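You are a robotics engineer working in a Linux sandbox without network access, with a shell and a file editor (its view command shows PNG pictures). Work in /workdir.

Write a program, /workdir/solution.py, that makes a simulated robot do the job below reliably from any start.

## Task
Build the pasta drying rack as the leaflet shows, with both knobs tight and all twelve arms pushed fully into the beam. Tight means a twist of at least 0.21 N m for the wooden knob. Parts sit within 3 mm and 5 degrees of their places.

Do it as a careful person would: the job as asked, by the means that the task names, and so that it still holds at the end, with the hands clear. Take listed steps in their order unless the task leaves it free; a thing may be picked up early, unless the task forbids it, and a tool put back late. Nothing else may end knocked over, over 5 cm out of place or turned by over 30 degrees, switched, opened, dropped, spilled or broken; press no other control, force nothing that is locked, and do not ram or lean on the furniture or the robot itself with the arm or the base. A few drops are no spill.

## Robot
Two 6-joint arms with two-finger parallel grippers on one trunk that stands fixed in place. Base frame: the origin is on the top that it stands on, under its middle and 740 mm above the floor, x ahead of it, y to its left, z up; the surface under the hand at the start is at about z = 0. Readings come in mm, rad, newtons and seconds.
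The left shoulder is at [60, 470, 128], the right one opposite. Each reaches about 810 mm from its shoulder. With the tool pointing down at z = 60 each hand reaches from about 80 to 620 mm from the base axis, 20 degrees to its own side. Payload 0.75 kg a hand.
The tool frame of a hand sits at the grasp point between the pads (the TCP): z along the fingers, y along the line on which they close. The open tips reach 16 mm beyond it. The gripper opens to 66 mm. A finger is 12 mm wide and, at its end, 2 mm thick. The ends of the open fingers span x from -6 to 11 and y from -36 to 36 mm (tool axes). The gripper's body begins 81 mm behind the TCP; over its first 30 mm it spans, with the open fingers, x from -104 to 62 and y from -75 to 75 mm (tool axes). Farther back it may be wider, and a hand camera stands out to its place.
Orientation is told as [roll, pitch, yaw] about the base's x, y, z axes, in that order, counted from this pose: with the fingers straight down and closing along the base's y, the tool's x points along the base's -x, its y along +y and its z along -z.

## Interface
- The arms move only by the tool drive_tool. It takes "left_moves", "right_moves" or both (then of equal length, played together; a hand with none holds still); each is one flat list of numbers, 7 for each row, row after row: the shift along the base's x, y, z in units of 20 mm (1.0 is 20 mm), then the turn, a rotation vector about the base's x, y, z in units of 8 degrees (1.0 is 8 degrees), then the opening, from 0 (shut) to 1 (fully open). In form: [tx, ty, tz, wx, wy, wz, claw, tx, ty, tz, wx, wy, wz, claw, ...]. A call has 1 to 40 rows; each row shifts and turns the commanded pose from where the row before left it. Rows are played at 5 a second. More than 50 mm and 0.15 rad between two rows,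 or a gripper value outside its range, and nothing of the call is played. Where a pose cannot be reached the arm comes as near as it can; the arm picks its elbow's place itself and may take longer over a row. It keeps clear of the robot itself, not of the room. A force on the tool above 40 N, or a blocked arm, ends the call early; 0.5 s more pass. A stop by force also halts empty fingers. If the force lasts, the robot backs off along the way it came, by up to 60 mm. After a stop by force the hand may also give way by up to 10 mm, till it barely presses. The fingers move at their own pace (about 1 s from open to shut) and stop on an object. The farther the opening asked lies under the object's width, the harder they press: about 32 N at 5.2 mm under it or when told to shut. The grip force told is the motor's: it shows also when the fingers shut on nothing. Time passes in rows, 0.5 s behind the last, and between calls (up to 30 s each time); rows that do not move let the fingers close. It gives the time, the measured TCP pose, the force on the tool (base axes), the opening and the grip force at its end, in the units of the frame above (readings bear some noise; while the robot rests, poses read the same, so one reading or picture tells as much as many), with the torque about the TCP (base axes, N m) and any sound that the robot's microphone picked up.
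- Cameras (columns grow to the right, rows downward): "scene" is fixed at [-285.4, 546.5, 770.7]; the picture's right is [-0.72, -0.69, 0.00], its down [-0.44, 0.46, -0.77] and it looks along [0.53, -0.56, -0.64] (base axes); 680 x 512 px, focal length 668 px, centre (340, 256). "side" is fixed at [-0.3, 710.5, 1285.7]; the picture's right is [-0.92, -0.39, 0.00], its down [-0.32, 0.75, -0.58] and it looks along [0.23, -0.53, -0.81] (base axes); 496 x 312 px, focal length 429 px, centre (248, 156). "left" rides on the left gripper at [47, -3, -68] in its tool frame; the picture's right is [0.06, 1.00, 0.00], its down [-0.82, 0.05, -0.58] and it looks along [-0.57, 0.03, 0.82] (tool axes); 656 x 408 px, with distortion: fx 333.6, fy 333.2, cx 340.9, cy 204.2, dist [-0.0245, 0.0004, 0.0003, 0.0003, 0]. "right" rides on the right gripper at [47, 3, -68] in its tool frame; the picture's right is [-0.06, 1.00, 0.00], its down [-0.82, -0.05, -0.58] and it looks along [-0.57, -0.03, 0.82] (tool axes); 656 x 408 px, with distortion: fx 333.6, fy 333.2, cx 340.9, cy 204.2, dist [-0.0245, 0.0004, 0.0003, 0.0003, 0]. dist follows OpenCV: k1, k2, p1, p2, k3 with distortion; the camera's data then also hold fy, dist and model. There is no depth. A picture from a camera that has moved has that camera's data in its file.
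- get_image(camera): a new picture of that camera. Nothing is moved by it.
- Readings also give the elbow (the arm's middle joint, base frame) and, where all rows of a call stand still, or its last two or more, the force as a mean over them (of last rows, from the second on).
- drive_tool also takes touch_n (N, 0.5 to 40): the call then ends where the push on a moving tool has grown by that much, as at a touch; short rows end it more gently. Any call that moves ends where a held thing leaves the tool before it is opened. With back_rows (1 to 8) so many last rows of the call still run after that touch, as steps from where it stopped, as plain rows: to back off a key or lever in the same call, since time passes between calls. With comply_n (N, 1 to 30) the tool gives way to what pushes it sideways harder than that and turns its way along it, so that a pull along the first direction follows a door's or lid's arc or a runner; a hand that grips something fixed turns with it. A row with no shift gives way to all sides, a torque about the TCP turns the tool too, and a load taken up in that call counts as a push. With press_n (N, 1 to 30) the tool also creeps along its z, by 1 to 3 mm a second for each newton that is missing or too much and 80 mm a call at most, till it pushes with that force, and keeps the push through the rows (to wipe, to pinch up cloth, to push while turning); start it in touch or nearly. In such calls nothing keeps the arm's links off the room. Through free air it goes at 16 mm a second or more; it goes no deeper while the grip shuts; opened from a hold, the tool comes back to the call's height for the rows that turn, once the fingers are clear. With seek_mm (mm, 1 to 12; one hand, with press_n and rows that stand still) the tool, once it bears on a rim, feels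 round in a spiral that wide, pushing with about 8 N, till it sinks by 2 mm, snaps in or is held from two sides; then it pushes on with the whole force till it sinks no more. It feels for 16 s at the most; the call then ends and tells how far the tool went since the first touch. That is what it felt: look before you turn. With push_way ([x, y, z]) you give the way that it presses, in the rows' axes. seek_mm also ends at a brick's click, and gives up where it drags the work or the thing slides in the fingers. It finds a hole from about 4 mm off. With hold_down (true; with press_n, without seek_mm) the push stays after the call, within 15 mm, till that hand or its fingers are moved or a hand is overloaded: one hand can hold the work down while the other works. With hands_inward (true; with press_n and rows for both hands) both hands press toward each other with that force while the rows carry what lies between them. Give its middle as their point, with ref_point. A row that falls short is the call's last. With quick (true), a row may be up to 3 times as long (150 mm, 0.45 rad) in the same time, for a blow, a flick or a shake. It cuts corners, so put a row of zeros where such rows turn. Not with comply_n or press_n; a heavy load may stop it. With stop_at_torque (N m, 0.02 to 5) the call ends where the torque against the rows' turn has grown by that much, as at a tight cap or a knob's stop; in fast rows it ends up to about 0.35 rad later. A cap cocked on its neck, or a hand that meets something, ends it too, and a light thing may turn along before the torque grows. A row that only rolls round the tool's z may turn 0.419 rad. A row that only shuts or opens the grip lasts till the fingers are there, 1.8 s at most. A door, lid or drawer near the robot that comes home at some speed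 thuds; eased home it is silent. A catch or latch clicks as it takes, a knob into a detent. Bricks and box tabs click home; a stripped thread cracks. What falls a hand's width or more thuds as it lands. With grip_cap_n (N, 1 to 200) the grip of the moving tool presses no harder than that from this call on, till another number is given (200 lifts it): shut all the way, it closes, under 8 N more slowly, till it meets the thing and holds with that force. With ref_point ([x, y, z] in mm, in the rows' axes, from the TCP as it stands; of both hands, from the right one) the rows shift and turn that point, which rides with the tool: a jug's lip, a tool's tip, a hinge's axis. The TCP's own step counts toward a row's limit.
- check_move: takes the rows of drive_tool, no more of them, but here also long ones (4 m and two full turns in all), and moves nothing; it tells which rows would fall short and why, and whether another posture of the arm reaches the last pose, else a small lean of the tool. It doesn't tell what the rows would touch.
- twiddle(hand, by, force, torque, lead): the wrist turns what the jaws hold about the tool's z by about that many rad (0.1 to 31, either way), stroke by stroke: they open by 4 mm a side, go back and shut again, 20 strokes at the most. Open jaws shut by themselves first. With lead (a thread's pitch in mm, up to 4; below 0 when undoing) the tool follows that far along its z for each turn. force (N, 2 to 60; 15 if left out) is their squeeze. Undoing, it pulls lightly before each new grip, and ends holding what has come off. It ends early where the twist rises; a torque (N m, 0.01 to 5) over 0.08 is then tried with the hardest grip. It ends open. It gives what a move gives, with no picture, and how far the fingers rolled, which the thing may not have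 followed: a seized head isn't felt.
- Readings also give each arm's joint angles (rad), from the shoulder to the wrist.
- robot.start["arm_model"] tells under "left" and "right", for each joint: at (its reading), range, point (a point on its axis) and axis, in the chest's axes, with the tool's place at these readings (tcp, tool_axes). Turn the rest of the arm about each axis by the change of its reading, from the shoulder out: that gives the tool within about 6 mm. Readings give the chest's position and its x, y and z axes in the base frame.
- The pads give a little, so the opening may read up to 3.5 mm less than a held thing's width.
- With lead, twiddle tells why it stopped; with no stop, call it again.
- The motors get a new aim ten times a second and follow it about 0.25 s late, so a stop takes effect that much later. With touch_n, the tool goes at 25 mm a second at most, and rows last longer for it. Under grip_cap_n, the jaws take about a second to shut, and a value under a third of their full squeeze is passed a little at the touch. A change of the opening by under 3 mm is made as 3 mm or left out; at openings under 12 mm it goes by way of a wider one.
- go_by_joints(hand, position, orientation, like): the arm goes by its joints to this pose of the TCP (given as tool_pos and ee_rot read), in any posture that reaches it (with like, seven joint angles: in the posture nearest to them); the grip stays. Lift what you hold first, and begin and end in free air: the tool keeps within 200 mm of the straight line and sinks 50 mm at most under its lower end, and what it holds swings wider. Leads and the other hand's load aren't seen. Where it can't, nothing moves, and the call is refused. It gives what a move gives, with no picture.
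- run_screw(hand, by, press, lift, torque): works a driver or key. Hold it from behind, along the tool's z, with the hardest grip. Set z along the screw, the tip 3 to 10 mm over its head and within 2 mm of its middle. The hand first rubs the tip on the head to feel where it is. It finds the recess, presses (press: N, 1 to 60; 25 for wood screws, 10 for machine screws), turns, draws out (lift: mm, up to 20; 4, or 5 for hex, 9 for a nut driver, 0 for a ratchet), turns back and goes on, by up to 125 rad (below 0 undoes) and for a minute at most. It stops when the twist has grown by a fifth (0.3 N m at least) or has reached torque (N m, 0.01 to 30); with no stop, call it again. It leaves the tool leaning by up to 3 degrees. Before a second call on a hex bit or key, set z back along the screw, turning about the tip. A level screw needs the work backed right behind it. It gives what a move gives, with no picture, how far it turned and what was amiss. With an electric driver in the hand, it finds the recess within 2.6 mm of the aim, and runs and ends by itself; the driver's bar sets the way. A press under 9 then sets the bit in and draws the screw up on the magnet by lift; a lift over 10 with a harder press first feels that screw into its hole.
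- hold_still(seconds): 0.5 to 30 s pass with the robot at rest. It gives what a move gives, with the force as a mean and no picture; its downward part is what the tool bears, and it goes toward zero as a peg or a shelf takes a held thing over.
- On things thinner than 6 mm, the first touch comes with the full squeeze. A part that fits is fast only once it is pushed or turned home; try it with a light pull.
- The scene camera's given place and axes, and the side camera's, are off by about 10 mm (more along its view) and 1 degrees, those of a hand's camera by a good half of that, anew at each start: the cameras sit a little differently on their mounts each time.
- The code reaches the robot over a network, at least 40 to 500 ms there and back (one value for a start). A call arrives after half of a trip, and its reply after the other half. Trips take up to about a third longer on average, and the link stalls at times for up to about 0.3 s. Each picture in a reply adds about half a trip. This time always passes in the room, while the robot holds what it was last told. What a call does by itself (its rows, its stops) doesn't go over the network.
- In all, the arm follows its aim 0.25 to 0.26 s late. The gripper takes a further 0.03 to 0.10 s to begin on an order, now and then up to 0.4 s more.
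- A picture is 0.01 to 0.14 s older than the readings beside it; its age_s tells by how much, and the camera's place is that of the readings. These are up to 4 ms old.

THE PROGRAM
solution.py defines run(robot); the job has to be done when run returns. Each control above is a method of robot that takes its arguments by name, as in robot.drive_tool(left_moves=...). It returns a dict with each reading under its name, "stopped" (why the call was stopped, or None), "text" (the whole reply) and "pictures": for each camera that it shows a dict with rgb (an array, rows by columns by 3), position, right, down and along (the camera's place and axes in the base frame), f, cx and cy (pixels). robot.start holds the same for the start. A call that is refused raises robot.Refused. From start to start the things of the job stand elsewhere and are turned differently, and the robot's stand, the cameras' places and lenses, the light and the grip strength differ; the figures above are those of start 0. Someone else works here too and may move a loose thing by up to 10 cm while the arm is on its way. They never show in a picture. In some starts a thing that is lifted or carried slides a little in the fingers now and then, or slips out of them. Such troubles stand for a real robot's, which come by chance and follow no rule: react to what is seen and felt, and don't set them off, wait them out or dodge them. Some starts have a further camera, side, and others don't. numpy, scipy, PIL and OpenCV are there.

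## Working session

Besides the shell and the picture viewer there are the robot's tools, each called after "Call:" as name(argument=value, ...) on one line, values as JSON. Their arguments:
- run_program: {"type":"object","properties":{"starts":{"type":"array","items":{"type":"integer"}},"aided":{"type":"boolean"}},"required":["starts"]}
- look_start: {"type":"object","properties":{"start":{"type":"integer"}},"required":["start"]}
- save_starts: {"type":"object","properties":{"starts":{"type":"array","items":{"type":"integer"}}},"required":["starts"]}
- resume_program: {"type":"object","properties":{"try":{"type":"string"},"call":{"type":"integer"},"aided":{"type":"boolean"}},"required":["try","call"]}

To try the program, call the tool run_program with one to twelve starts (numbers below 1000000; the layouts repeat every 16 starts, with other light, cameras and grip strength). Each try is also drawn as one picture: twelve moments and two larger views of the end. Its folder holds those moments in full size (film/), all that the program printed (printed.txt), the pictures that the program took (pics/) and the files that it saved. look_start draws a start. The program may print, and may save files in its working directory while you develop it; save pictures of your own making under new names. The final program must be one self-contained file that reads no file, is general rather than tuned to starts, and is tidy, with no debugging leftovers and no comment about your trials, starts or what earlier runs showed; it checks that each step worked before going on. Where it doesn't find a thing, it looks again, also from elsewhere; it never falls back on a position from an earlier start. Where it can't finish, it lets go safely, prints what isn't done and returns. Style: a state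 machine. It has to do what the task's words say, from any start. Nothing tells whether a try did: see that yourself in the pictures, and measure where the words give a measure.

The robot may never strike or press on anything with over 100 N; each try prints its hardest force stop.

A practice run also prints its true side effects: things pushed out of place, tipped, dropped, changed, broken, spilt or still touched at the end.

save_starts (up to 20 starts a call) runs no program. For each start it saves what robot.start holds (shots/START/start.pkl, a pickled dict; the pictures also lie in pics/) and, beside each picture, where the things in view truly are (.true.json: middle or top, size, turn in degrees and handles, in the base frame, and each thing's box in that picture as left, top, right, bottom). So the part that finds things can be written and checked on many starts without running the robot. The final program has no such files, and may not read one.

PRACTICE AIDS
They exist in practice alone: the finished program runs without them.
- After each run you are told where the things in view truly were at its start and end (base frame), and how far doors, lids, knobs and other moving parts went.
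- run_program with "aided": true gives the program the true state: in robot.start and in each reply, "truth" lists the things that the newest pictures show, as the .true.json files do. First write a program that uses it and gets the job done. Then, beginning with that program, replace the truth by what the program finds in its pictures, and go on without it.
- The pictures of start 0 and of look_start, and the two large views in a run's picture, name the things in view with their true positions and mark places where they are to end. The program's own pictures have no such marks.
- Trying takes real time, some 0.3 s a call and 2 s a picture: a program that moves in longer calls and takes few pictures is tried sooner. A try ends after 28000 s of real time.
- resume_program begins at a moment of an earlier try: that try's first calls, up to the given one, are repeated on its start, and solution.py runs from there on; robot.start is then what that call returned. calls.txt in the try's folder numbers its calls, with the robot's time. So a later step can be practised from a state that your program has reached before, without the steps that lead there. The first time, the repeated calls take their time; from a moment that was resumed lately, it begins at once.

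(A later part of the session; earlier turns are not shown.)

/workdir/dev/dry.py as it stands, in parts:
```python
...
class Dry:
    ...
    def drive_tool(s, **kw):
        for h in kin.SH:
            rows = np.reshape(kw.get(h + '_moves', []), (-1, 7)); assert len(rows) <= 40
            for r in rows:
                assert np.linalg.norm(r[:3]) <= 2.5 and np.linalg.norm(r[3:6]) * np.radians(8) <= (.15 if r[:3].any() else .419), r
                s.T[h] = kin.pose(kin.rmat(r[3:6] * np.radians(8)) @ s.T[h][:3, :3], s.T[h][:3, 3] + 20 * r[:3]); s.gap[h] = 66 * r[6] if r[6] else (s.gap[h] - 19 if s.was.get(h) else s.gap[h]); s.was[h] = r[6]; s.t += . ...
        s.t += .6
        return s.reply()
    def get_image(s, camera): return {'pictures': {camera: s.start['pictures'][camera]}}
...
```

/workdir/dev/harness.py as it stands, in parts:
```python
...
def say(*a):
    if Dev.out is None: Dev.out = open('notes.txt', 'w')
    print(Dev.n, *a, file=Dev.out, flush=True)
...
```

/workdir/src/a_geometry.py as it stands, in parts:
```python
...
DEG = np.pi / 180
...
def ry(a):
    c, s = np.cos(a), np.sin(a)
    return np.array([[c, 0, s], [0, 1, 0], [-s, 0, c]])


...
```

```bash
cd /workdir; cat src/k_skills.py src/l_job.py
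```

```text
from j_plan import *  # dev


# ---------------------------------------------------------------- taking, laying down and fitting parts

PLAY = {'foot': (0.25, 0.2), 'post': (0.2, 0.6), 'beam': ((2, 2, 0.3), 0.6), 'knob': (0.5, 1), 'arm': (0.3, 1.5)}   # mm, degrees


class Skills(Body):
    """What the hands can do with a part."""

    def rest(self, hand):
        """Takes an arm out of the other's way."""
        goal = np.array([0.25 if hand.side > 0 else 0.1, -0.45, 1.75, 0, 1.6, 0])
        if travel(hand.q, goal) > 80:
            self.go(hand, goal)

    def look(self, hand, doubted=None):
        """Takes in all that the hand's camera shows. A held part may have slid, and the doubted one may have moved.

        Gives for each part whether it is there, or None where the picture can't tell."""
        room, sight = self.room, self.photograph(hand.name)
        loads = [each.load for each in room.hands if each.load is not None]
        root = room.base if doubted is not None and doubted.seat else doubted
        near = [part for part in room.parts if part not in loads + [doubted] and norm(part.place - hand.camera.place) < 330]
        riding = [part for part in near if root is room.base and (part is root or part.parent is not None)]
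        found = sight.follow_all([part for part in near if part not in riding])
        if doubted is not None:
            found[doubted] = sight.follow(doubted, (root, flat(root.world, 5, 3)))
        found.update(sight.follow_all(riding))
        for load in loads:
            found[load] = sight.follow(load, (load, turned(spread((5, 0.2, 3), (0.3, 5, 0.3)), load.T[:3, :3])))
        return found

    def confirm(self, hand, part):
        if not self.look(hand, part)[part]:
            self.room.forget(part)
            raise Trouble(f'the {part.kind} is not where it was')

    def clasp(self, hand, part, grasp):
        """Closes the fingers on a part."""
        width, near = WIDTHS[part.kind], grasp @ shift(z=-30)
        hand.opening = OPEN
        self.go(hand, hand.posture(part.world @ grasp @ shift(z=-STANDOFF)))
        self.confirm(hand, part)
        hand.opening = width + 18
        self.glide(hand, part.world @ near)
        self.settle(hand, part.world @ near, 3.0)
        self.confirm(hand, part)
        self.glide(hand, part.world @ grasp @ shift(z=-2), 0.25)
        self.settle(hand, part.world @ grasp, 1.5)
        self.grip(hand, 0)
        if not width - 5 < hand.gap < width + 3:
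            raise Trouble(f'the fingers did not close on the {part.kind}')

    def take(self, plan):
        hand, part = plan.hand, plan.part
        self.clasp(hand, part, plan.grasp)
        off = between(plan.grasp, inv(part.world) @ hand.tool.world) * [1, 0, 1, 0, 1, 0]
        T = inv(plan.grasp @ step(off))
        self.belief.reset(part, T, turned(spread((1, 0.3, 1), (0.5, 1, 0.5)), T[:3, :3]), hand.tool)
        hand.load = part
        self.glide(hand, shift(z=60) @ hand.tool.world)

    def drag(self, plan):
        """Slides the rack over the table by one of its posts, till its base is at the plan's goal."""
        hand, post, base = plan.hand, plan.part, self.room.base
        self.clasp(hand, post, plan.grasp)
        held = inv(base.world) @ hand.tool.world
        for _ in range(30):
            miss = between(base.world, plan.goal) * [1, 1, 0, 0, 0, 1]
            length = np.hypot(norm(miss[:2]), 110 * miss[5])
            note('  drag', six(miss), six(between(base.world @ held, hand.tool.world)))  # dev
            if length < 7:
                break
            hand.course = hand.q
            self.press(hand, base.world @ step(miss * min(1, 20 / length)) @ held, 3 * base.world[:3, :3] @ miss[:3] / length,
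                       speed=0.25)
            moved = between(base.world @ shift(*held[:3, 3]), hand.tool.world @ pose(held[:3, :3].T)) * [1, 1, 0, 0, 0, 1]
            base.T = base.T @ shift(*held[:3, 3]) @ step(moved) @ shift(*-held[:3, 3])
            self.belief.loosen(base, flat(base.T, 2, 2))
            self.look(hand, base)
        self.ease(hand)
        self.grip(hand, OPEN)
        self.glide(hand, hand.tool.world @ shift(z=-STANDOFF))
        self.belief.loosen(base, flat(base.T, 2, 2))
        self.look(hand, base)

    def lay_down(self, hand, spot):
        part = hand.load
        self.go(hand, hand.posture(shift(z=55) @ spot @ inv(part.T)))
        self.look(hand)
        self.glide(hand, shift(z=10) @ spot @ inv(part.T))
        self.settle(hand, shift(z=1) @ spot @ inv(part.T), 2.0, tries=3)
        self.grip(hand, WIDTHS[part.kind] + 18)
        off = between(shift(*spot[:3, 3]), part.world @ pose(spot[:3, :3].T)) * [1, 1, 0, 0, 0, 1]
        T = shift(*spot[:3, 3]) @ step(off) @ pose(spot[:3, :3])
        self.belief.reset(part, T, flat(T, 2, 1.5) + FIT_NOISE)
        hand.load = None
        self.glide(hand, hand.tool.world @ shift(z=-STANDOFF))
        self.look(hand, part)

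    def unsettle(self):
        """The rack has been touched: it may have slid a little, and what stands on its base may have swayed."""
        base = self.room.base
        self.belief.loosen(base, flat(base.T, 0.7, 0.3))
        for part in self.room.parts:
            if part.seat and part.kind == 'post':
                about = adjoint(shift(-100))
                self.belief.loosen(part, about @ spread(0.05, 0.5) @ about.T)
            elif part.seat and part.kind == 'beam':
                self.belief.loosen(part, spread((1.5, 1.5, 0.1), (0.3, 0.1, 0.8)))

    def watch(self, entry):
        """Looks with both hands. Makes sure that the load is still held and that the rack is where it was."""
        for hand in (entry.hand, self.room.other(entry.hand)):
            for part, there in self.look(hand, entry.holder).items():
                if there is False:
                    note('MISSING', part.kind)  # dev
            note('  seen', six(entry.offset()))  # dev

    def bear(self, entry, place, tilt=(0, 0, 0), force=(0, 0, 0), speed=0.12):
        self.press(entry.hand, entry.tool(place, tilt), entry.push(force), entry.point, speed)
        note('  bear', np.round(place, 1), tilt, force, six(entry.offset()))  # dev

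    def hover(self, entry):
        """Brings the held part before its seat, and the other hand to where it sees that from the side."""
        hand, helper = entry.hand, self.room.other(entry.hand)
        self.go(hand, hand.posture(entry.hover))
        point = entry.mouth[:3, 3]
        way = unit((point - helper.stand.place) * [1, 1, 0]) - 0.5 * EZ
        posture = self.vantage(helper, point, 160, way, beside=[hand.posture(entry.tool(*each[:2])) for each in entry.steps])
        if posture is not None:
            helper.opening = OPEN
            self.go(helper, posture)
        self.watch(entry)

    def enter(self, entry):
        """Leads the held part into the mouth of its seat. Backs out and gives False if it doesn't go in."""
        hand, (place, tilt, _) = entry.hand, entry.steps[0]
        self.glide(hand, entry.tool(place, tilt), 0.3)
        self.watch(entry)
        self.settle(hand, entry.tool(place, tilt), 1.5, entry.point, tries=2)
        for each in entry.steps[1:]:
            self.bear(entry, *each)
            if abs(each[1][1]) < 1 and entry.offset()[2] < -4.5:
                break
        self.unsettle()
        self.watch(entry)
        offset = entry.offset()
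        note('ENTER', entry.part.kind, six(offset))  # dev
        if offset[2] < -1.5 and norm(offset[:2]) < 4 and norm(offset[3:5]) < 4 * DEG:
            return True
        self.bear(entry, (*offset[:2], entry.steps[0][0][2] + 3), speed=0.2)
        self.unsettle()
        self.watch(entry)
        return False

    def slide_home(self, entry, most):
        """Pushes the held part on to the bottom of its seat, harder where it sticks. Gives how far it stays short."""
        force, offset = 1.0, entry.offset()
        while force <= most:
            self.bear(entry, (*offset[:2], max(offset[2] - 4, -entry.depth - 1)), force=(0, 0, -force), speed=0.15)
            before, offset = offset, entry.offset()
            if offset[2] < -entry.depth - 4 or norm(offset[:2]) > 5:
                break
            if before[2] - offset[2] < 1.5:
                force += 4
        return entry.offset()[2] + entry.depth

    def let_go(self, entry):
        """Leaves the held part to its holder and draws the hand back."""
        hand, part = entry.hand, entry.part
        self.ease(hand)
        self.grip(hand, WIDTHS[part.kind] + 14)
        self.belief.reset(part, entry.goal, FIT_NOISE, entry.holder)
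        hand.load = None
        self.glide(hand, hand.tool.world @ shift(z=-24 if part.kind == 'knob' else -40))

    def seated(self, entry):
        """Whether both hands' cameras show the part at the bottom of its seat."""
        part, about = entry.part, adjoint(entry.corner)
        self.belief.reset(part, entry.goal, about @ spread((1, 1, 4), 1.5) @ about.T, entry.holder)
        seen = [self.look(hand, entry.holder).get(part) for hand in (self.room.other(entry.hand), entry.hand)]
        off = between(entry.home, part.T @ entry.corner)
        note('CHECK', part.kind, seen, six(off))  # dev
        if False in seen or True not in seen or norm(off[:3]) > 2.5 or norm(off[3:]) > 3 * DEG:
            return False
        about = adjoint(inv(entry.seat.T) @ entry.home)
        self.belief.reset(part, entry.seat.T, about @ spread(*PLAY[part.kind]) @ about.T, entry.holder)
        return True

    def poke(self, hand, point, force):
        """Presses down on a point with the tips of the shut fingers."""
        tip = np.array([3.5, 0, 16])
        T = pose(hand.tool.world[:3, :3], point) @ shift(*-tip)
        hand.opening = 8
        self.glide(hand, shift(z=18) @ T, 0.15)
        self.press(hand, T, -force * EZ, tip, 0.15)
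        self.press(hand, shift(z=45) @ T, speed=0.3)
from k_skills import *  # dev


# ---------------------------------------------------------------- the job

BIG = ('base', 'beam', 'post', 'foot')
SPOTS = ((170, -250), (340, -530), (600, -540), (330, 0), (380, 220), (600, 220), (130, 130))   # these cover the table
PATIENCE = 3   # troubles with one part before the job is given up


class Job(Skills):
    """The state machine. Each state is a method that gives the name of the next one."""

    def __init__(self, robot):
        super().__init__(robot)
        self.planner, self.seats = Planner(self.room), seats()
        self.state, self.seat, self.plan, self.entry = 'survey', self.seats[0], None, None

    def run(self):
        while self.state is not None:
            note('checkpoint', self)  # dev
            note('STATE', self.state, self.seat and self.seat.name)  # dev
            try:
                self.state = getattr(self, self.state)()
            except Trouble as trouble:
                note('TROUBLE', trouble)  # dev
                self.seat.troubles.append(str(trouble))
                self.state = 'recover' if len(self.seat.troubles) < PATIENCE else None

    # -- helpers

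    def view(self, hand, point, distance, tumbled=False, **options):
        """Takes in all that shows round a point of the table."""
        posture = self.vantage(hand, np.array([*point[:2], 0.0]), distance, **options)
        if posture is not None:
            self.go(hand, posture)
            sight = self.photograph(hand.name)
            sight.follow_fingers(hand)
            sight.follow_all(self.room.parts)
            sight.discover(COUNTS, tumbled)

    def loose(self, kind=None):
        return [part for part in self.room.parts if part.seat is None and part.kind != 'base' and kind in (None, part.kind)]

    def in_the_way(self, keep_free):
        solids = Solids()
        for shape, T in keep_free:
            solids.part(shape, T)
        return [part for part in self.loose() for balls in [part.balls(part.world)]
                if solids.distance(balls[:, :3], balls[:, 3]) < 10]

    def park(self, part, keep_free):
        self.plan = self.planner.aside(part, next(seat for seat in self.seats if seat.kind == part.kind and not seat.part), keep_free)
        if self.plan.hand is None:
            raise Trouble(f'no hand can take the {part.kind}')
        return 'set_aside'

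    # -- states

    def survey(self):
        room, pictures = self.room, self.robot.start['pictures']
        scene = Sight(room, 'scene', pictures['scene'])
        scene.find_leaflet()
        scene.discover(BIG)
        scene.find_walls()
        for hand in room.hands[::-1]:
            Sight(room, hand.name, pictures[hand.name]).follow_fingers(hand)
            hand.opening = 30
            self.view(hand, (330, -80 + 70 * hand.side), 310)
            hand.opening = OPEN
            self.view(hand, (330, -60 + 100 * hand.side), 280, unlike=hand.q)
            for spot in SPOTS:
                if hand.side * spot[1] > 0:
                    self.view(hand, spot, 350)
            self.rest(hand)
        scene.find_walls()
        note('FOUND', [len(room.all(k)) for k in COUNTS], room.back_wall, room.right_wall)  # dev
        return 'choose'

    def search(self):
        """Looks for a missing part near where it last was, then all over the table, from changing sides."""
        room = self.room
        kind, near = room.lost.pop() if room.lost else (self.seat.kind, (330, -100))
        missing, rng = room.missing(kind), np.random.default_rng(len(self.seat.troubles))
        spots = [near[:2] + rng.normal(0, scatter, 2) for scatter in (0, 0, 60, 60)]
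        for turn, spot in enumerate(spots + 2 * sorted(SPOTS, key=lambda spot: norm(np.subtract(spot, near[:2])))):
            if not missing or room.missing(kind) < missing:
                return 'choose'
            hand = room.hands[int(spot[1] < 0)]
            self.rest(room.other(hand))
            hand.opening = OPEN
            self.view(hand, spot, (380, 280)[turn % 2], True, way=rng.normal(-EZ, 0.03 * min(turn, 8)), unlike=hand.q)
        raise Trouble(f'a {kind} is nowhere to be seen')

    def choose(self):
        room = self.room
        self.seat = seat = next((seat for seat in self.seats if seat.part is None), None)
        if seat.kind == 'arm':
            return None
        if room.lost or not self.loose(seat.kind):
            return 'search'
        rack = [(SHAPES['base'], np.eye(4))] + [(SHAPES['foot'], each.T) for each in self.seats if each.kind == 'foot']
        trip = between(room.base.world, WORK_PLACE)
        track = [(shape, room.base.world @ step(t * trip) @ T) for shape, T in rack for t in np.linspace(0, 1, 5)]
        if seat.kind == 'foot':
            for part in self.in_the_way([(SHAPES['foot'], room.base.world @ seat.T)]):
                return self.park(part, track)
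        if seat.kind == 'beam' and not self.planner.rack_is_handy():
            for part in self.in_the_way(track):
                return self.park(part, track)
            return 'shift_rack'
        self.plan = min((self.planner.direct(part, part.world, seat) for part in self.loose(seat.kind)), key=lambda plan: plan.cost)
        if self.plan.hand is None:
            return self.park(self.loose(seat.kind)[0], track)
        return 'fetch'

    def shift_rack(self):
        plan = self.planner.dragging(WORK_PLACE)
        if not np.isfinite(plan.cost):
            raise Trouble('no hand can move the rack')
        self.rest(self.room.other(plan.hand))
        self.drag(plan)
        return 'choose'

    def recover(self):
        return 'choose'

    def set_aside(self):
        self.rest(self.room.other(self.plan.hand))
        self.take(self.plan)
        self.lay_down(self.plan.hand, self.plan.goal)
        return 'choose'

    def fetch(self):
        self.rest(self.room.other(self.plan.hand))
        self.take(self.plan)
        return 'insert'

    def insert(self):
        entries = self.planner.entries(self.plan, self.seat)
        if not entries:
            raise Trouble(f'the {self.seat.name} cannot be led in with this grasp')
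        self.hover(entries[0])
        for attempt in range(6):
            self.entry = entries[attempt // 2 % len(entries)]
            if self.enter(self.entry):
                return 'fasten'
        raise Trouble(f'the {self.seat.name} does not go in')

    def fasten(self):
        entry, seat = self.entry, self.seat
        if seat.kind != 'foot':
            short = self.slide_home(entry, 5)
            note('SHORT', short)  # dev
        self.let_go(entry)
        if seat.kind == 'foot':
            self.poke(entry.hand, apply(entry.holder.world @ seat.T, (0, 0, 15)), 15)
        return 'check'

    def check(self):
        entry, seat = self.entry, self.seat
        self.grip(entry.hand, OPEN)
        if not self.seated(entry):
            return None
        entry.part.seat, seat.part = seat, entry.part
        return 'choose'


def run(robot):
    Job(robot).run()
```

```bash
cd /workdir; cat dev/m.py dev/e13.py dev/build.py dev/edit.py dev/g.sh; ls dev; cat src/head.txt
```

```text
def upgrade(job):
    if not hasattr(job.room, 'lost'): job.room.lost = []
    for seat, new in zip(job.seats, seats()):
        for k, v in vars(new).items():
            if k not in ('part', 'troubles') or not hasattr(seat, k): setattr(seat, k, v)
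        if seat.kind in ('foot', 'post') and seat.part is not None and norm(seat.part.T[:3, 3] - seat.T[:3, 3]) > (1 if seat.kind == 'foot' else 3):
            job.belief.reset(seat.part, seat.T, spread(*((.25, .2) if seat.kind == 'foot' else ((.2, 1, 1), .6))), job.room.base)
    return job
def main(robot, job):
    (upgrade(job) if job else Job(robot)).run()
def main(robot, job):
    self = job; entry = self.entry; hand = entry.hand; helper = self.room.other(hand); knob = entry.part; beam = entry.holder
    def report(tag):
        say(tag, 'lead', ((hand.aim - hand.q - sag(hand.q)) / DEG).round(2), 'q6 %.2f' % hand.q[5], 'M', hand.torque, 'gap', hand.gap, 'knob', (inv(self.seat.T) @ knob.T)[:3, 3],
            'tool', (inv(beam.world @ self.seat.T) @ hand.tool.world)[:3, 3], 'base %.1f' % (heading(self.room.base.T) / DEG))
    self.bear(entry, (*entry.offset()[:2], -4), force=(0, 0, -2))
    hand.load = None; h = 8
    def measure(h):
        self.belief.reset(knob, self.seat.T @ shift(z=h), spread((.7, .7, 4), (1, 1, .01)), beam)
        self.unsettle(); self.look(helper, beam); report('AT seen'); return (inv(self.seat.T) @ knob.T)[2, 3]
    for k in range(9):
        if h > 1.8: self.roll(hand, 2.7 - hand.q[5]); report('AT')
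        else:
            while hand.q[5] < 2.4:
                self.roll(hand, 0.4, 0.1); report('AT')
                if hand.aim[5] - hand.q[5] > 1.1 * DEG:
                    measure(h)
                    for j in range(4): self.roll(hand, 0.06, 0.02); measure(h)
                    return
        h = measure(h)
        self.ease(hand); self.grip(hand, 42); self.roll(hand, -2.7 - hand.q[5]); report('AT back')
        T = pose(frame(-EZ, hand.tool.world[:3, 1]), apply(beam.world @ self.seat.T, (0, 0, h + 10)))
        self.settle(hand, T, 1.2, tries=3); self.grip(hand, 0)
"""build.py final | build.py MAIN.py [checkpoint]"""
import sys, glob, re, base64
def source(dev):
    text = '\n\n'.join(open(f).read() for f in sorted(glob.glob('/workdir/src/[a-z]_*.py')))
    lines = [l for l in text.split('\n') if not (l.endswith('# dev') and (not dev or l.startswith('from ')))]
    imports = sorted({l for l in lines if re.match(r'(import|from) ', l)}, key=lambda l: (l.startswith('from'), l))
    body = re.sub(r'\n{4,}', '\n\n\n', '\n'.join(l for l in lines if l not in imports)).strip('\n')
    return open('/workdir/src/head.txt').read() + '\n'.join(imports) + '\n\n\n' + body + '\n'
if __name__ == '__main__':
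    if sys.argv[1] == 'final': text = source(False)
    else:
        text = source(True) + open('/workdir/dev/harness.py').read() + open(sys.argv[1]).read()
        if len(sys.argv) > 2:
            text += '\nRESUME_AT = %d\nRESUME = %r\n' % (int(re.findall(r'c(\d+)\.pkl', sys.argv[2])[0]), base64.b85encode(open(sys.argv[2], 'rb').read()))
        else: text += '\nRESUME_AT = 0\nRESUME = None\n'
    compile(text, 'solution.py', 'exec')
    open('/workdir/solution.py', 'w').write(text); print(len(text.split('\n')), 'lines')
def sub(f, a, b):
    f = '/workdir/src/' + f + '.py' if '/' not in f else f
    s = open(f).read(); assert s.count(a) == 1, (f, s.count(a), a); open(f, 'w').write(s.replace(a, b))
def span(f, a, b, new):
    f = '/workdir/src/' + f + '.py' if '/' not in f else f
    s = open(f).read(); assert s.count(a) == 1, (f, s.count(a), a); i = s.index(a); j = s.index(b, i + len(a)) if b else len(s)
    open(f, 'w').write(s[:i] + new + s[j:])
#!/bin/bash
# g.sh RUN [from] [to] [pattern]
awk -v a=${2:-0} -v b=${3:-99999} '$1+0>=a && $1+0<=b' /workdir/runs/$1/notes.txt | grep -E "${4:-STATE|FOUND \[|ENTER|SHORT|RELEASED|CHECK|bear|stopped|seen|MISSING|TROUBLE}" | cut -c1-${W:-130}
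build.py
crop.py
dry.py
e1.py
e10.py
e11.py
e12.py
e13.py
e2.py
e3.py
e4.py
e5.py
e6.py
e7.py
e8.py
e9.py
edit.py
entry.py
g.sh
harness.py
kin.py
load.py
m.py
mont.py
notes.py
t.py
t1.py
t10.py
t11.py
t12.py
t13.py
t14.py
t15.py
t16.py
t17.py
t18.py
t2.py
t3.py
t4.py
t5.py
t6.py
t7.py
t8.py
t9.py
util.py
"""Builds the pasta drying rack."""
```

```bash
cd /workdir; cat dev/harness.py dev/notes.py dev/dry.py dev/load.py | head -230; ls runs; grep AT runs/020_start14/notes.txt | tail -32 | cut -c1-220
```

```text
# ================= dev harness
import pickle, time, sys, io, base64, zlib, traceback, types, os
np.set_printoptions(precision=2, suppress=True, linewidth=200)
class Dev:
    out = None; n = 0; log = []; view = None; im = None; truth = []; save_pics = True
def say(*a):
    if Dev.out is None: Dev.out = open('notes.txt', 'w')
    print(Dev.n, *a, file=Dev.out, flush=True)
def flush_picture():
    if Dev.im is not None and Dev.save_pics:
        cv2.imwrite('v%04d_%s.jpg' % (Dev.at, Dev.view.name), Dev.im[..., ::-1], [cv2.IMWRITE_JPEG_QUALITY, 92])
    Dev.im = None
def paint(v, fit, good=(0, 255, 0)):
    if Dev.view is not v or Dev.im is None:
        flush_picture(); Dev.view = v; Dev.at = Dev.n
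        Dev.im = cv2.resize((255 * (v.rgb / 255.) ** .75).astype(np.uint8), None, fx=1.5, fy=1.5, interpolation=cv2.INTER_CUBIC)
    if fit.count:
        for (u, w), h in zip(v.project(apply(fit.T, fit.outline.points)), fit.hit):
            cv2.circle(Dev.im, (int(round((u + .5) * 1.5 - .5)), int(round((w + .5) * 1.5 - .5))), 1, good if h > .3 else (255, 0, 0), -1)
def six(xi): return '[%.1f %.1f %.1f | %.1f %.1f %.1f]' % (*xi[:3], *(np.asarray(xi[3:]) / DEG))
def note(what, *a):
    if what == 'follow':
        v, part, fit, T, steady, wider = a
        paint(v, fit, (0, 255, 0) if steady else (255, 160, 0))
        say('  follow', v.name, part.kind, part.index.start // 6, 'n%d s%.2f' % (fit.count, fit.support), 'ok' if steady else 'NO', 'WIDER' * bool(wider), six(between(T, fit.T)),
            'chi %.0f' % v.belief.surprise(v.camera, part, fit, v.noise(part.kind, T)) if fit.count else '')
    elif what == 'fingers':
        v, hand, fit, T = a; paint(v, fit, (0, 200, 255))
        say('  fingers', hand.name, 'n%d s%.2f' % (fit.count, fit.support), six(between(T, fit.T)))
    elif what == 'candidate':
        v, kind, fit, rest, image = a; ok = fit.count and v.convincing(kind, fit, image)
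        if ok: paint(v, fit, (255, 255, 255))
        if fit.support > .7: say('  candidate', v.name, kind, rest[:3, 3].round(), 's%.2f fill %.2f spill %.2f share %.2f' % (fit.support, v.filled(kind, fit.T, image), v.spill(kind, fit.T, image), v.share(SHAPES[kind], fit.T)[1]), 'FOUND' * bool(ok))
    elif what == 'settle':
        hand, miss, T = a; say('  settle', hand.name, six(np.r_[T[:3, :3] @ miss[:3], T[:3, :3] @ miss[3:]]))
    elif what == 'checkpoint': checkpoint(*a)
    else: say(what, *a)
class Pick(pickle.Pickler):
    def persistent_id(s, o):
        if isinstance(o, Rec): return 'robot'
        if isinstance(o, (type, types.FunctionType)) and globals().get(o.__name__) is o and o.__module__ == Dev.__module__: return o.__name__
def checkpoint(job, tag=''):
    b = io.BytesIO(); Pick(b, 1).dump(job)
    open('c%04d.pkl' % Dev.n, 'wb').write(zlib.compress(b.getvalue()))
def restore(blob, robot):
    class Un(pickle.Unpickler):
        def persistent_load(s, k): return robot if k == 'robot' else globals()[k]
    return Un(io.BytesIO(zlib.decompress(blob))).load()
class Rec:
    def __init__(s, robot):
        s.robot = robot; s.start = robot.start; s.Refused = robot.Refused; s.add('start', {}, robot.start)
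    def add(s, n, kw, r):
        e = {k: v for k, v in r.items() if k != 'pictures'}
        e['pictures'] = {c: dict(p, rgb=None) for c, p in r.get('pictures', {}).items()}
        Dev.log.append((Dev.n, n, kw, e))
        if r.get('truth'): Dev.truth = r['truth']
    def __getattr__(s, n):
        def f(**kw):
            Dev.n += 1
            r = getattr(s.robot, n)(**kw); s.add(n, kw, r)
            if n == 'get_image': say('picture', kw['camera']); return r
            hs = [h for h in ('left', 'right') if h + '_moves' in kw or kw.get('hand') == h]
            extra = [l for l in r['text'].split('\n') if not l.startswith(('left_', 'right_', 'clock', 'chest', 'truth')) and 'joints allow' not in l]
            say(n, {k: (len(v) // 7 if 'moves' in k else np.round(v, 2).tolist() if isinstance(v, (list, float)) else v) for k, v in kw.items()}, 't%.1f' % r['clock'],
                *['p%s F%s M%s gap%.1f' % (r[h + '_tool_pos'], r[h + '_ft_force'], r[h + '_torque'], r[h + '_finger_gap']) for h in hs], ' / '.join(extra)[:600])
            return r
        return f
def run(robot):
    Dev.n = RESUME_AT
    robot = Rec(robot); t = time.time()
    try:
        main(robot, restore(base64.b85decode(RESUME), robot) if RESUME else None)
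    except Exception:
        say(traceback.format_exc()); print(traceback.format_exc()[-700:])
    finally:
        flush_picture(); pickle.dump(Dev.log, open('log.pkl', 'wb'))
        print('calls', Dev.n, 'real %.0f s, cpu %.0f s' % (time.time() - t, time.process_time()))
import builtins
def note(*a): pass
builtins.note=note
"""Runs solution.py against a kinematic stand-in (start pictures only) to catch plain bugs."""
import sys, os, pickle, runpy, numpy as np, kin
from scipy.spatial.transform import Rotation as Rot
class Dry:
    class Refused(Exception): pass
    def __init__(s, st):
        s.start = st; s.was = {}; s.T = {h: kin.read_pose(st, h) for h in kin.SH}; s.gap = {h: st[h + '_finger_gap'] for h in kin.SH}; s.t = 0
    def reply(s):
        r = dict(s.start, stopped=None, text='', pictures={}, clock=s.t)
        for h, T in s.T.items():
            q = kin.ik(h, T)[0] * kin.SG[h]
            r.update({h + '_tool_pos': T[:3, 3].round(1).tolist(), h + '_ee_rot': Rot.from_matrix(T[:3, :3] @ kin.DOWN).as_euler('xyz'), h + '_joint angles': np.insert(q, 2, 0), h + '_finger_gap': s.gap[h]})
        return r
    def drive_tool(s, **kw):
        for h in kin.SH:
            rows = np.reshape(kw.get(h + '_moves', []), (-1, 7)); assert len(rows) <= 40
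            for r in rows:
                assert np.linalg.norm(r[:3]) <= 2.5 and np.linalg.norm(r[3:6]) * np.radians(8) <= (.15 if r[:3].any() else .419), r
                s.T[h] = kin.pose(kin.rmat(r[3:6] * np.radians(8)) @ s.T[h][:3, :3], s.T[h][:3, 3] + 20 * r[:3]); s.gap[h] = 66 * r[6] if r[6] else (s.gap[h] - 19 if s.was.get(h) else s.gap[h]); s.was[h] = r[6]; s.t += .2
        s.t += .6
        return s.reply()
    def get_image(s, camera): return {'pictures': {camera: s.start['pictures'][camera]}}
    def __getattr__(s, n): return lambda **kw: s.reply()
os.makedirs('/workdir/tmp/dry', exist_ok=True); os.chdir('/workdir/tmp/dry'); os.system('rm -f *')
g = {'__name__': 'sol'}; exec(compile(open('/workdir/solution.py').read(), '/workdir/solution.py', 'exec'), g)
st = pickle.load(open(f'/workdir/shots/{sys.argv[1]}/start.pkl', 'rb'))
if len(sys.argv) > 2:
    st.update({k: v for k, v in [e for n, c, kw, e in pickle.load(open(f'/workdir/runs/{sys.argv[2]}/log.pkl', 'rb')) if n <= g['RESUME_AT'] and 'clock' in e][-1].items() if k != 'pictures'})
g['Sight'].follow = lambda *a, **k: True
g['run'](Dry(st))
"""from load import *; job = load('017_start14', 326): the current sources with a checkpoint."""
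import sys, os, re
sys.path.insert(0, '/workdir/dev')
import build
exec(compile(build.source(True) + open('/workdir/dev/harness.py').read(), 'src', 'exec'), globals())
Dev.out = sys.stdout; Dev.save_pics = False
def load(run, n): return restore(open(f'/workdir/runs/{run}/c{n:04d}.pkl', 'rb').read(), None)
import glob, json
def picture(run, n):
    """The picture of call n, and the last readings before it."""
    log = pickle.load(open(f'/workdir/runs/{run}/log.pkl', 'rb'))
    shots = [(k, kw['camera'], e) for k, c, kw, e in log if c == 'get_image']
    files = sorted(glob.glob(f'/workdir/runs/{run}/pics/*.png'), key=lambda f: int(os.path.basename(f).split('_')[0]))[-len(shots):]
    for (k, cam, e), f in zip(shots, files):
        if k == n:
            assert cam in f, (f, cam)
            return cam, dict(e['pictures'][cam], rgb=cv2.imread(f)[..., ::-1]), [e for j, c, kw, e in log if j <= n and 'left_tool_pos' in e][-1]
def sight_at(job, run, n):
    cam, pic, reading = picture(run, n)
    for hand in job.room.hands: hand.read(reading)
    return Sight(job.room, cam, pic)
002_start0
003_start1
003_start12
003_start3
003_start6
004_start10
005_start14
005_start5
006_start14
006_start5
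007_start14
008_start14
009_start14
010_start14
011_start14
012_start14
013_start14
014_start14
015_start0
015_start1
015_start14
015_start5
016_start14
017_start14
018_start14
019_start14
020_start14
415 AT lead [ 0.17 -0.2  -0.08  0.25  0.09  0.54] q6 0.88 M [ 0.03 -0.19  0.01] gap 26.2 knob [-0.58  0.04  1.71] tool [ 0.95 -1.86 11.97] base 8.6
416 AT lead [ 0.2  -0.22  0.19  0.01 -0.23  0.45] q6 1.29 M [-0.37 -0.01  0.  ] gap 26.2 knob [-0.58  0.04  1.71] tool [ 0.13 -2.02 13.16] base 8.6
417 AT lead [ 0.19 -0.27  0.5   0.02 -0.42  0.58] q6 1.68 M [ 0.23 -0.11  0.06] gap 26.2 knob [-0.58  0.04  1.71] tool [ 0.14 -2.04 14.28] base 8.6
418 AT lead [ 0.19 -0.28  0.51  0.03 -0.4   0.47] q6 2.09 M [-0.27  0.2   0.09] gap 26.2 knob [-0.58  0.04  1.71] tool [ 0.21 -2.01 14.28] base 8.6
419 AT lead [ 0.16 -0.3   0.41  0.1  -0.15  0.69] q6 2.48 M [-0.18  0.13  0.07] gap 26.2 knob [-0.58  0.04  1.71] tool [ 0.68 -1.38 13.58] base 8.6
420 AT seen lead [ 0.16 -0.3   0.41  0.1  -0.15  0.69] q6 2.48 M [-0.18  0.13  0.07] gap 26.2 knob [ 0.44 -0.1   1.68] tool [ 0.02  1.81 13.13] base 6.2
423 AT back lead [ 0.21  0.02  0.2   0.    0.04 -0.2 ] q6 -2.70 M [ 0.05 -0.01  0.01] gap 42.2 knob [ 0.44 -0.1   1.68] tool [ 1.64  1.15 14.23] base 6.2
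427 AT lead [ 0.11 -0.63 -0.29  0.1   0.34  0.75] q6 -2.30 M [-0.42  0.06  0.02] gap 26.2 knob [ 0.44 -0.1   1.68] tool [-0.04 -1.53 11.11] base 6.2
428 AT lead [ 0.1  -0.58 -0.33  0.17  0.34  0.75] q6 -1.90 M [-0.34  0.04 -0.01] gap 26.2 knob [ 0.44 -0.1   1.68] tool [-0.03 -1.77 11.32] base 6.2
429 AT lead [ 0.12 -0.54 -0.36  0.1   0.36  0.59] q6 -1.50 M [ 0.07 -0.22  0.07] gap 26.2 knob [ 0.44 -0.1   1.68] tool [-0.18 -1.76 11.42] base 6.2
430 AT lead [ 0.12 -0.54 -0.3   0.09  0.25  0.91] q6 -1.10 M [-0.16 -0.12  0.  ] gap 26.2 knob [ 0.44 -0.1   1.68] tool [-0.3  -2.02 11.78] base 6.2
431 AT lead [ 0.11 -0.54 -0.28  0.08  0.15  0.91] q6 -0.70 M [-0.19 -0.1   0.03] gap 26.2 knob [ 0.44 -0.1   1.68] tool [-0.61 -2.2  11.84] base 6.2
432 AT lead [ 0.13 -0.55 -0.21 -0.02  0.11  0.84] q6 -0.30 M [-0.2  -0.06  0.01] gap 26.2 knob [ 0.44 -0.1   1.68] tool [-0.72 -2.07 12.15] base 6.2
433 AT lead [ 0.13 -0.49 -0.23 -0.    0.06  0.73] q6 0.10 M [-0.22 -0.09  0.03] gap 26.2 knob [ 0.44 -0.1   1.68] tool [-0.89 -2.41 12.51] base 6.2
434 AT lead [ 0.14 -0.45 -0.3  -0.07  0.16  0.85] q6 0.50 M [-0.46  0.03  0.03] gap 26.2 knob [ 0.44 -0.1   1.68] tool [-0.94 -2.25 12.46] base 6.2
435 AT lead [ 0.13 -0.44 -0.32 -0.07  0.23  0.82] q6 0.90 M [-0.51  0.07  0.01] gap 26.2 knob [ 0.44 -0.1   1.68] tool [-0.92 -2.03 12.45] base 6.2
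436 AT lead [ 0.11 -0.44 -0.32 -0.07  0.23  0.64] q6 1.30 M [-0.42  0.06  0.01] gap 26.2 knob [ 0.44 -0.1   1.68] tool [-1.03 -1.94 12.49] base 6.2
437 AT lead [ 0.09 -0.43 -0.32 -0.02  0.22  0.64] q6 1.70 M [ 0.36 -0.05  0.05] gap 26.2 knob [ 0.44 -0.1   1.68] tool [-1.06 -1.98 12.53] base 6.2
438 AT lead [ 0.1  -0.4  -0.4  -0.03  0.32  0.85] q6 2.10 M [-0.05  0.23  0.09] gap 26.2 knob [ 0.44 -0.1   1.68] tool [-0.92 -1.94 12.41] base 6.2
439 AT lead [ 0.09 -0.4  -0.39 -0.02  0.33  0.87] q6 2.50 M [0.03 0.15 0.09] gap 26.2 knob [ 0.44 -0.1   1.68] tool [-0.95 -1.87 12.5 ] base 6.2
440 AT seen lead [ 0.09 -0.4  -0.39 -0.02  0.33  0.87] q6 2.50 M [0.03 0.15 0.09] gap 26.2 knob [ 0.25 -0.17  0.65] tool [-0.24 -0.38 12.42] base 6.4
443 AT back lead [ 0.18 -0.    0.07  0.06  0.19 -0.14] q6 -2.70 M [-0.23  0.17 -0.01] gap 42.2 knob [ 0.25 -0.17  0.65] tool [ 1.53 -0.68 12.72] base 6.4
448 AT lead [-0.   -1.    0.17  0.05 -0.06  0.84] q6 -2.30 M [-0.3   0.17  0.09] gap 26.5 knob [ 0.25 -0.17  0.65] tool [ 1.12 -1.09 12.59] base 6.4
449 AT lead [-0.02 -0.88 -0.11  0.12  0.16  0.93] q6 -1.90 M [-0.12 -0.1   0.07] gap 26.5 knob [ 0.25 -0.17  0.65] tool [ 1.17 -1.18 12.18] base 6.4
450 AT lead [ 0.03 -0.86  0.09  0.1  -0.07  1.08] q6 -1.50 M [ 0.24 -0.27  0.01] gap 26.5 knob [ 0.25 -0.17  0.65] tool [ 1.18 -1.81 13.36] base 6.4
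451 AT lead [ 0.04 -0.87  0.29  0.12 -0.27  1.06] q6 -1.10 M [0.26 0.03 0.11] gap 26.5 knob [ 0.25 -0.17  0.65] tool [ 1.07 -2.12 14.22] base 6.4
452 AT lead [-0.02 -0.82  0.28  0.11 -0.35  1.11] q6 -0.70 M [-0.29 -0.05  0.02] gap 26.5 knob [ 0.25 -0.17  0.65] tool [ 0.47 -2.23 14.62] base 6.4
453 AT seen lead [-0.02 -0.82  0.28  0.11 -0.35  1.11] q6 -0.70 M [-0.29 -0.05  0.02] gap 26.5 knob [ 0.28 -0.08  0.12] tool [ 0.03 -1.47 14.49] base 6.4
455 AT seen lead [-0.03 -0.8   0.29  0.11 -0.34  0.65] q6 -0.63 M [-0.3   0.   -0.01] gap 26.5 knob [ 0.29 -0.1   0.08] tool [ 0.15 -1.52 14.62] base 6.5
457 AT seen lead [-0.08 -0.8   0.3   0.15 -0.34  0.87] q6 -0.58 M [0.33 0.   0.07] gap 26.5 knob [ 0.3  -0.07  0.02] tool [-0.05 -1.41 14.57] base 6.5
459 AT seen lead [-0.09 -0.78  0.31  0.16 -0.33  1.  ] q6 -0.52 M [-0.02  0.2   0.08] gap 26.5 knob [ 0.34 -0.07 -0.  ] tool [-0.06 -1.33 14.7 ] base 6.6
461 AT seen lead [-0.11 -0.78  0.29  0.16 -0.24  0.95] q6 -0.46 M [0.14 0.09 0.12] gap 26.5 knob [ 0.34 -0.08 -0.14] tool [-0.07 -1.24 14.6 ] base 6.6
```

View /workdir/start0/pics/000_scene.png

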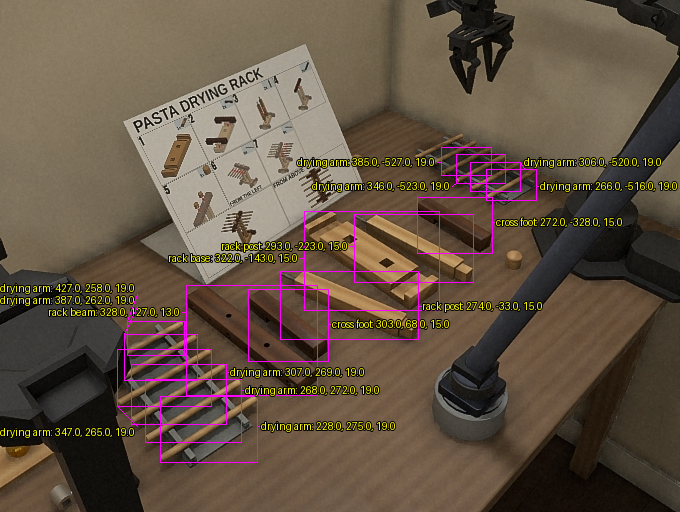

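```bash
cd /workdir; ls runs/020_start14 | tail -20; grep -E "AT seen|AT back" runs/020_start14/notes.txt | cut -c1-200 | head -24; cat runs/020_start14/printed.txt | tail -30 | cut -c1-300
```

```text
calls.txt
film
film.png
log.pkl
notes.txt
pics
printed.txt
solution.py
v0368_left.jpg
v0377_left.jpg
v0386_left.jpg
v0393_left.jpg
v0402_left.jpg
v0420_left.jpg
v0440_left.jpg
v0453_left.jpg
v0455_left.jpg
v0457_left.jpg
v0459_left.jpg
v0461_left.jpg
368 AT seen lead [-0.16 -0.32  0.38 -0.36  0.14  0.48] q6 2.68 M [-0.14  0.08  0.02] gap 26.2 knob [0.62 0.16 7.46] tool [ 0.9  -3.46 18.18] base 7.0
371 AT back lead [ 0.05  0.07  0.14 -0.07  0.28 -0.35] q6 -2.70 M [-0.34  0.08  0.04] gap 42.2 knob [0.62 0.16 7.46] tool [ 1.77 -2.81 19.8 ] base 7.0
377 AT seen lead [ 0.1  -0.8   0.2  -0.11  0.01  0.42] q6 2.69 M [0.03 0.06 0.04] gap 26.2 knob [-0.7  -0.23  6.33] tool [-1.04 -2.02 17.19] base 7.0
380 AT back lead [ 0.08 -0.08  0.61 -0.05 -0.2  -0.51] q6 -2.69 M [-0.33  0.04 -0.06] gap 42.2 knob [-0.7  -0.23  6.33] tool [-0.33 -1.96 19.54] base 7.0
386 AT seen lead [ 0.04 -0.58  0.29 -0.04 -0.08  0.54] q6 2.69 M [-0.27  0.28  0.08] gap 26.9 knob [1.21 0.31 6.18] tool [ 0.71  2.3  22.21] base 6.7
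389 AT back lead [ 0.19 -0.06 -0.21  0.1   0.4  -0.64] q6 -2.69 M [ 0.1  -0.01  0.02] gap 41.8 knob [1.21 0.31 6.18] tool [ 2.96  2.3  20.66] base 6.7
393 AT seen lead [ 0.27 -0.55  0.34 -0.09 -0.13  0.66] q6 2.69 M [ 0.24 -0.18  0.03] gap 26.9 knob [1.22 0.35 5.33] tool [ 0.54 -0.19 19.38] base 6.9
396 AT back lead [ 0.06 -0.01 -0.47  0.19  0.61 -0.4 ] q6 -2.70 M [0.11 0.03 0.03] gap 41.8 knob [1.22 0.35 5.33] tool [ 2.17  0.37 16.95] base 6.9
402 AT seen lead [0.34 0.19 0.23 0.19 0.43 0.12] q6 2.70 M [ 0.23 -0.32  0.02] gap 26.2 knob [-0.58  0.04  1.71] tool [-1.21 -1.15 14.04] base 8.6
405 AT back lead [ 0.06  0.01 -0.38 -0.02  0.47 -0.47] q6 -2.70 M [-0.15  0.13  0.  ] gap 42.2 knob [-0.58  0.04  1.71] tool [-0.29 -0.58 12.26] base 8.6
420 AT seen lead [ 0.16 -0.3   0.41  0.1  -0.15  0.69] q6 2.48 M [-0.18  0.13  0.07] gap 26.2 knob [ 0.44 -0.1   1.68] tool [ 0.02  1.81 13.13] base 6.2
423 AT back lead [ 0.21  0.02  0.2   0.    0.04 -0.2 ] q6 -2.70 M [ 0.05 -0.01  0.01] gap 42.2 knob [ 0.44 -0.1   1.68] tool [ 1.64  1.15 14.23] base 6.2
440 AT seen lead [ 0.09 -0.4  -0.39 -0.02  0.33  0.87] q6 2.50 M [0.03 0.15 0.09] gap 26.2 knob [ 0.25 -0.17  0.65] tool [-0.24 -0.38 12.42] base 6.4
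443 AT back lead [ 0.18 -0.    0.07  0.06  0.19 -0.14] q6 -2.70 M [-0.23  0.17 -0.01] gap 42.2 knob [ 0.25 -0.17  0.65] tool [ 1.53 -0.68 12.72] base 6.4
453 AT seen lead [-0.02 -0.82  0.28  0.11 -0.35  1.11] q6 -0.70 M [-0.29 -0.05  0.02] gap 26.5 knob [ 0.28 -0.08  0.12] tool [ 0.03 -1.47 14.49] base 6.4
455 AT seen lead [-0.03 -0.8   0.29  0.11 -0.34  0.65] q6 -0.63 M [-0.3   0.   -0.01] gap 26.5 knob [ 0.29 -0.1   0.08] tool [ 0.15 -1.52 14.62] base 6.5
457 AT seen lead [-0.08 -0.8   0.3   0.15 -0.34  0.87] q6 -0.58 M [0.33 0.   0.07] gap 26.5 knob [ 0.3  -0.07  0.02] tool [-0.05 -1.41 14.57] base 6.5
459 AT seen lead [-0.09 -0.78  0.31  0.16 -0.33  1.  ] q6 -0.52 M [-0.02  0.2   0.08] gap 26.5 knob [ 0.34 -0.07 -0.  ] tool [-0.06 -1.33 14.7 ] base 6.6
461 AT seen lead [-0.11 -0.78  0.29  0.16 -0.24  0.95] q6 -0.46 M [0.14 0.09 0.12] gap 26.5 knob [ 0.34 -0.08 -0.14] tool [-0.07 -1.24 14.6 ] base 6.6
calls 461 real 214 s, cpu 6 s
```

View /workdir/runs/020_start14/v0461_left.jpg

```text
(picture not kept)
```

```bash
cd /workdir; cat > dev/e14.py <<'EOF'
def main(robot, job):
    r = robot.start; q0 = r['right_joint angles'][6]; total = 0
    z = (Rotation.from_euler('xyz', r['right_ee_rot']).as_matrix() @ ry(np.pi))[:, 2]
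    for a, n in [(0.02, 3)] * 10 + [(0.05, 4)] * 6:
        r = robot.drive_tool(right_moves=[0, 0, 0, *(z * a / (8 * DEG)), 0] * n + [0] * 21); total += a * n
        say('AT', '%.2f' % total, 'lead %.2f' % (0.95 + (total - (r['right_joint angles'][6] - q0)) / DEG), r['right_torque'], r['right_finger_gap'], r['right_tool_pos'])
    robot.get_image(camera='left')
    r = robot.twiddle(hand='right', by=1.5, force=30, torque=0.25, lead=1.25); say('AT', r['text'][:900])
    robot.get_image(camera='left')
EOF
python3 dev/build.py dev/e14.py
```

```text
2075 lines
```

Call:
resume_program(try="020_start14", call=461)

```text
start 14: the program ran to its end; ended at 822 s after 19 calls; force stops 0; side effects: none; picture: runs/021_start14/film.png
truly, at the start (base frame, mm): rack base middle [316.0, -107.0, 15.0], turned 100.0 degrees; cross foot middle [282.0, 63.0, 15.0], turned -5.0 degrees; rack post middle [367.0, -6.0, 15.0], turned -91.0 degrees; cross foot middle [331.0, -337.0, 15.0], turned -3.0 degrees; rack post middle [379.0, -258.0, 15.0], turned -90.0 degrees; rack beam middle [301.0, 151.0, 13.0], turned 90.0 degrees; drying arm middle [262.0, 286.0, 19.0], turned -92.0 degrees; drying arm middle [302.0, 284.0, 19.0], turned -92.0 degrees; drying arm middle [342.0, 283.0, 19.0], turned -92.0 degrees; drying arm middle [382.0, 281.0, 19.0], turned -92.0 degrees; drying arm middle [422.0, 279.0, 19.0], turned -92.0 degrees; drying arm middle [462.0, 278.0, 19.0], turned -92.0 degrees; drying arm middle [253.0, -504.0, 19.0], turned -100.0 degrees; drying arm middle [292.0, -511.0, 19.0], turned -100.0 degrees; drying arm middle [332.0, -518.0, 19.0], turned -100.0 degrees; drying arm middle [371.0, -524.0, 19.0], turned -100.0 degrees
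truly, at the end (base frame, mm): rack base middle [238.0, -78.0, 15.0], turned 95.0 degrees; cross foot middle [133.0, -87.0, 15.0], turned -85.0 degrees; rack post middle [192.0, -82.0, 139.0], turned -86.0 degrees; cross foot middle [343.0, -69.0, 15.0], turned -85.0 degrees; rack post middle [283.0, -75.0, 139.0], turned 4.0 degrees; rack beam middle [238.0, -78.0, 243.0], turned -86.0 degrees; drying arm middle [262.0, 286.0, 19.0], turned -92.0 degrees; drying arm middle [302.0, 284.0, 19.0], turned -92.0 degrees; drying arm middle [342.0, 283.0, 19.0], turned -92.0 degrees; drying arm middle [382.0, 281.0, 19.0], turned -92.0 degrees; drying arm middle [422.0, 279.0, 19.0], turned -92.0 degrees; drying arm middle [462.0, 278.0, 19.0], turned -92.0 degrees; drying arm middle [253.0, -504.0, 19.0], turned -100.0 degrees; drying arm middle [292.0, -511.0, 19.0], turned -100.0 degrees; drying arm middle [332.0, -518.0, 19.0], turned -100.0 degrees; drying arm middle [371.0, -524.0, 19.0], turned -100.0 degrees
calls 19 real 85 s, cpu 1 s
```

```bash
cd /workdir; grep -E "AT|twiddle" runs/021_start14/notes.txt | cut -c1-500
```

```text
1 AT 0.06 lead 0.66 [0.0, 0.2, 0.1] 26.5 [285.2, -79.5, 281.8]
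2 AT 0.12 lead 0.84 [0.0, 0.19, 0.05] 26.5 [285.1, -79.5, 281.8]
3 AT 0.18 lead 0.89 [-0.06, 0.27, 0.12] 26.5 [285.0, -79.6, 281.8]
4 AT 0.24 lead 0.78 [-0.07, 0.26, 0.11] 26.5 [285.0, -79.7, 281.8]
5 AT 0.30 lead 0.84 [0.13, 0.12, 0.07] 26.5 [285.0, -79.7, 281.9]
6 AT 0.36 lead 0.66 [-0.16, 0.29, 0.07] 26.5 [284.2, -79.6, 282.6]
7 AT 0.42 lead 0.89 [-0.15, 0.35, 0.06] 26.5 [284.2, -79.7, 282.6]
8 AT 0.48 lead 0.66 [0.23, 0.17, 0.1] 26.5 [284.0, -79.6, 282.6]
9 AT 0.54 lead 0.66 [-0.17, 0.28, 0.09] 26.5 [283.9, -79.6, 282.6]
10 AT 0.60 lead 0.95 [-0.18, 0.25, 0.04] 26.5 [283.9, -79.6, 282.6]
11 AT 0.80 lead 0.89 [0.08, 0.0, 0.01] 26.5 [283.3, -80.3, 286.2]
12 AT 1.00 lead 0.66 [0.47, 0.06, 0.11] 26.5 [283.6, -80.3, 286.6]
13 AT 1.20 lead 0.78 [0.29, 0.23, 0.12] 26.5 [283.7, -80.1, 286.9]
14 AT 1.40 lead 0.89 [0.49, -0.11, 0.07] 26.5 [283.7, -80.1, 287.1]
15 AT 1.60 lead 0.61 [-0.22, 0.18, 0.02] 26.5 [283.8, -80.3, 287.1]
16 AT 1.80 lead 0.66 [-0.27, 0.15, -0.01] 26.5 [284.2, -80.1, 287.1]
18 twiddle {'hand': 'right', 'by': 1.5, 'force': 30, 'torque': 0.25, 'lead': 1.25} t822.1 p[284.0, -80.2, 284.8] F[-4.3, -9.4, -7.8] M[0.22, -0.24, 0.03] gap62.6 fingers rolled: 1.501 / strokes: 3
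18 AT clock: 822.1
```

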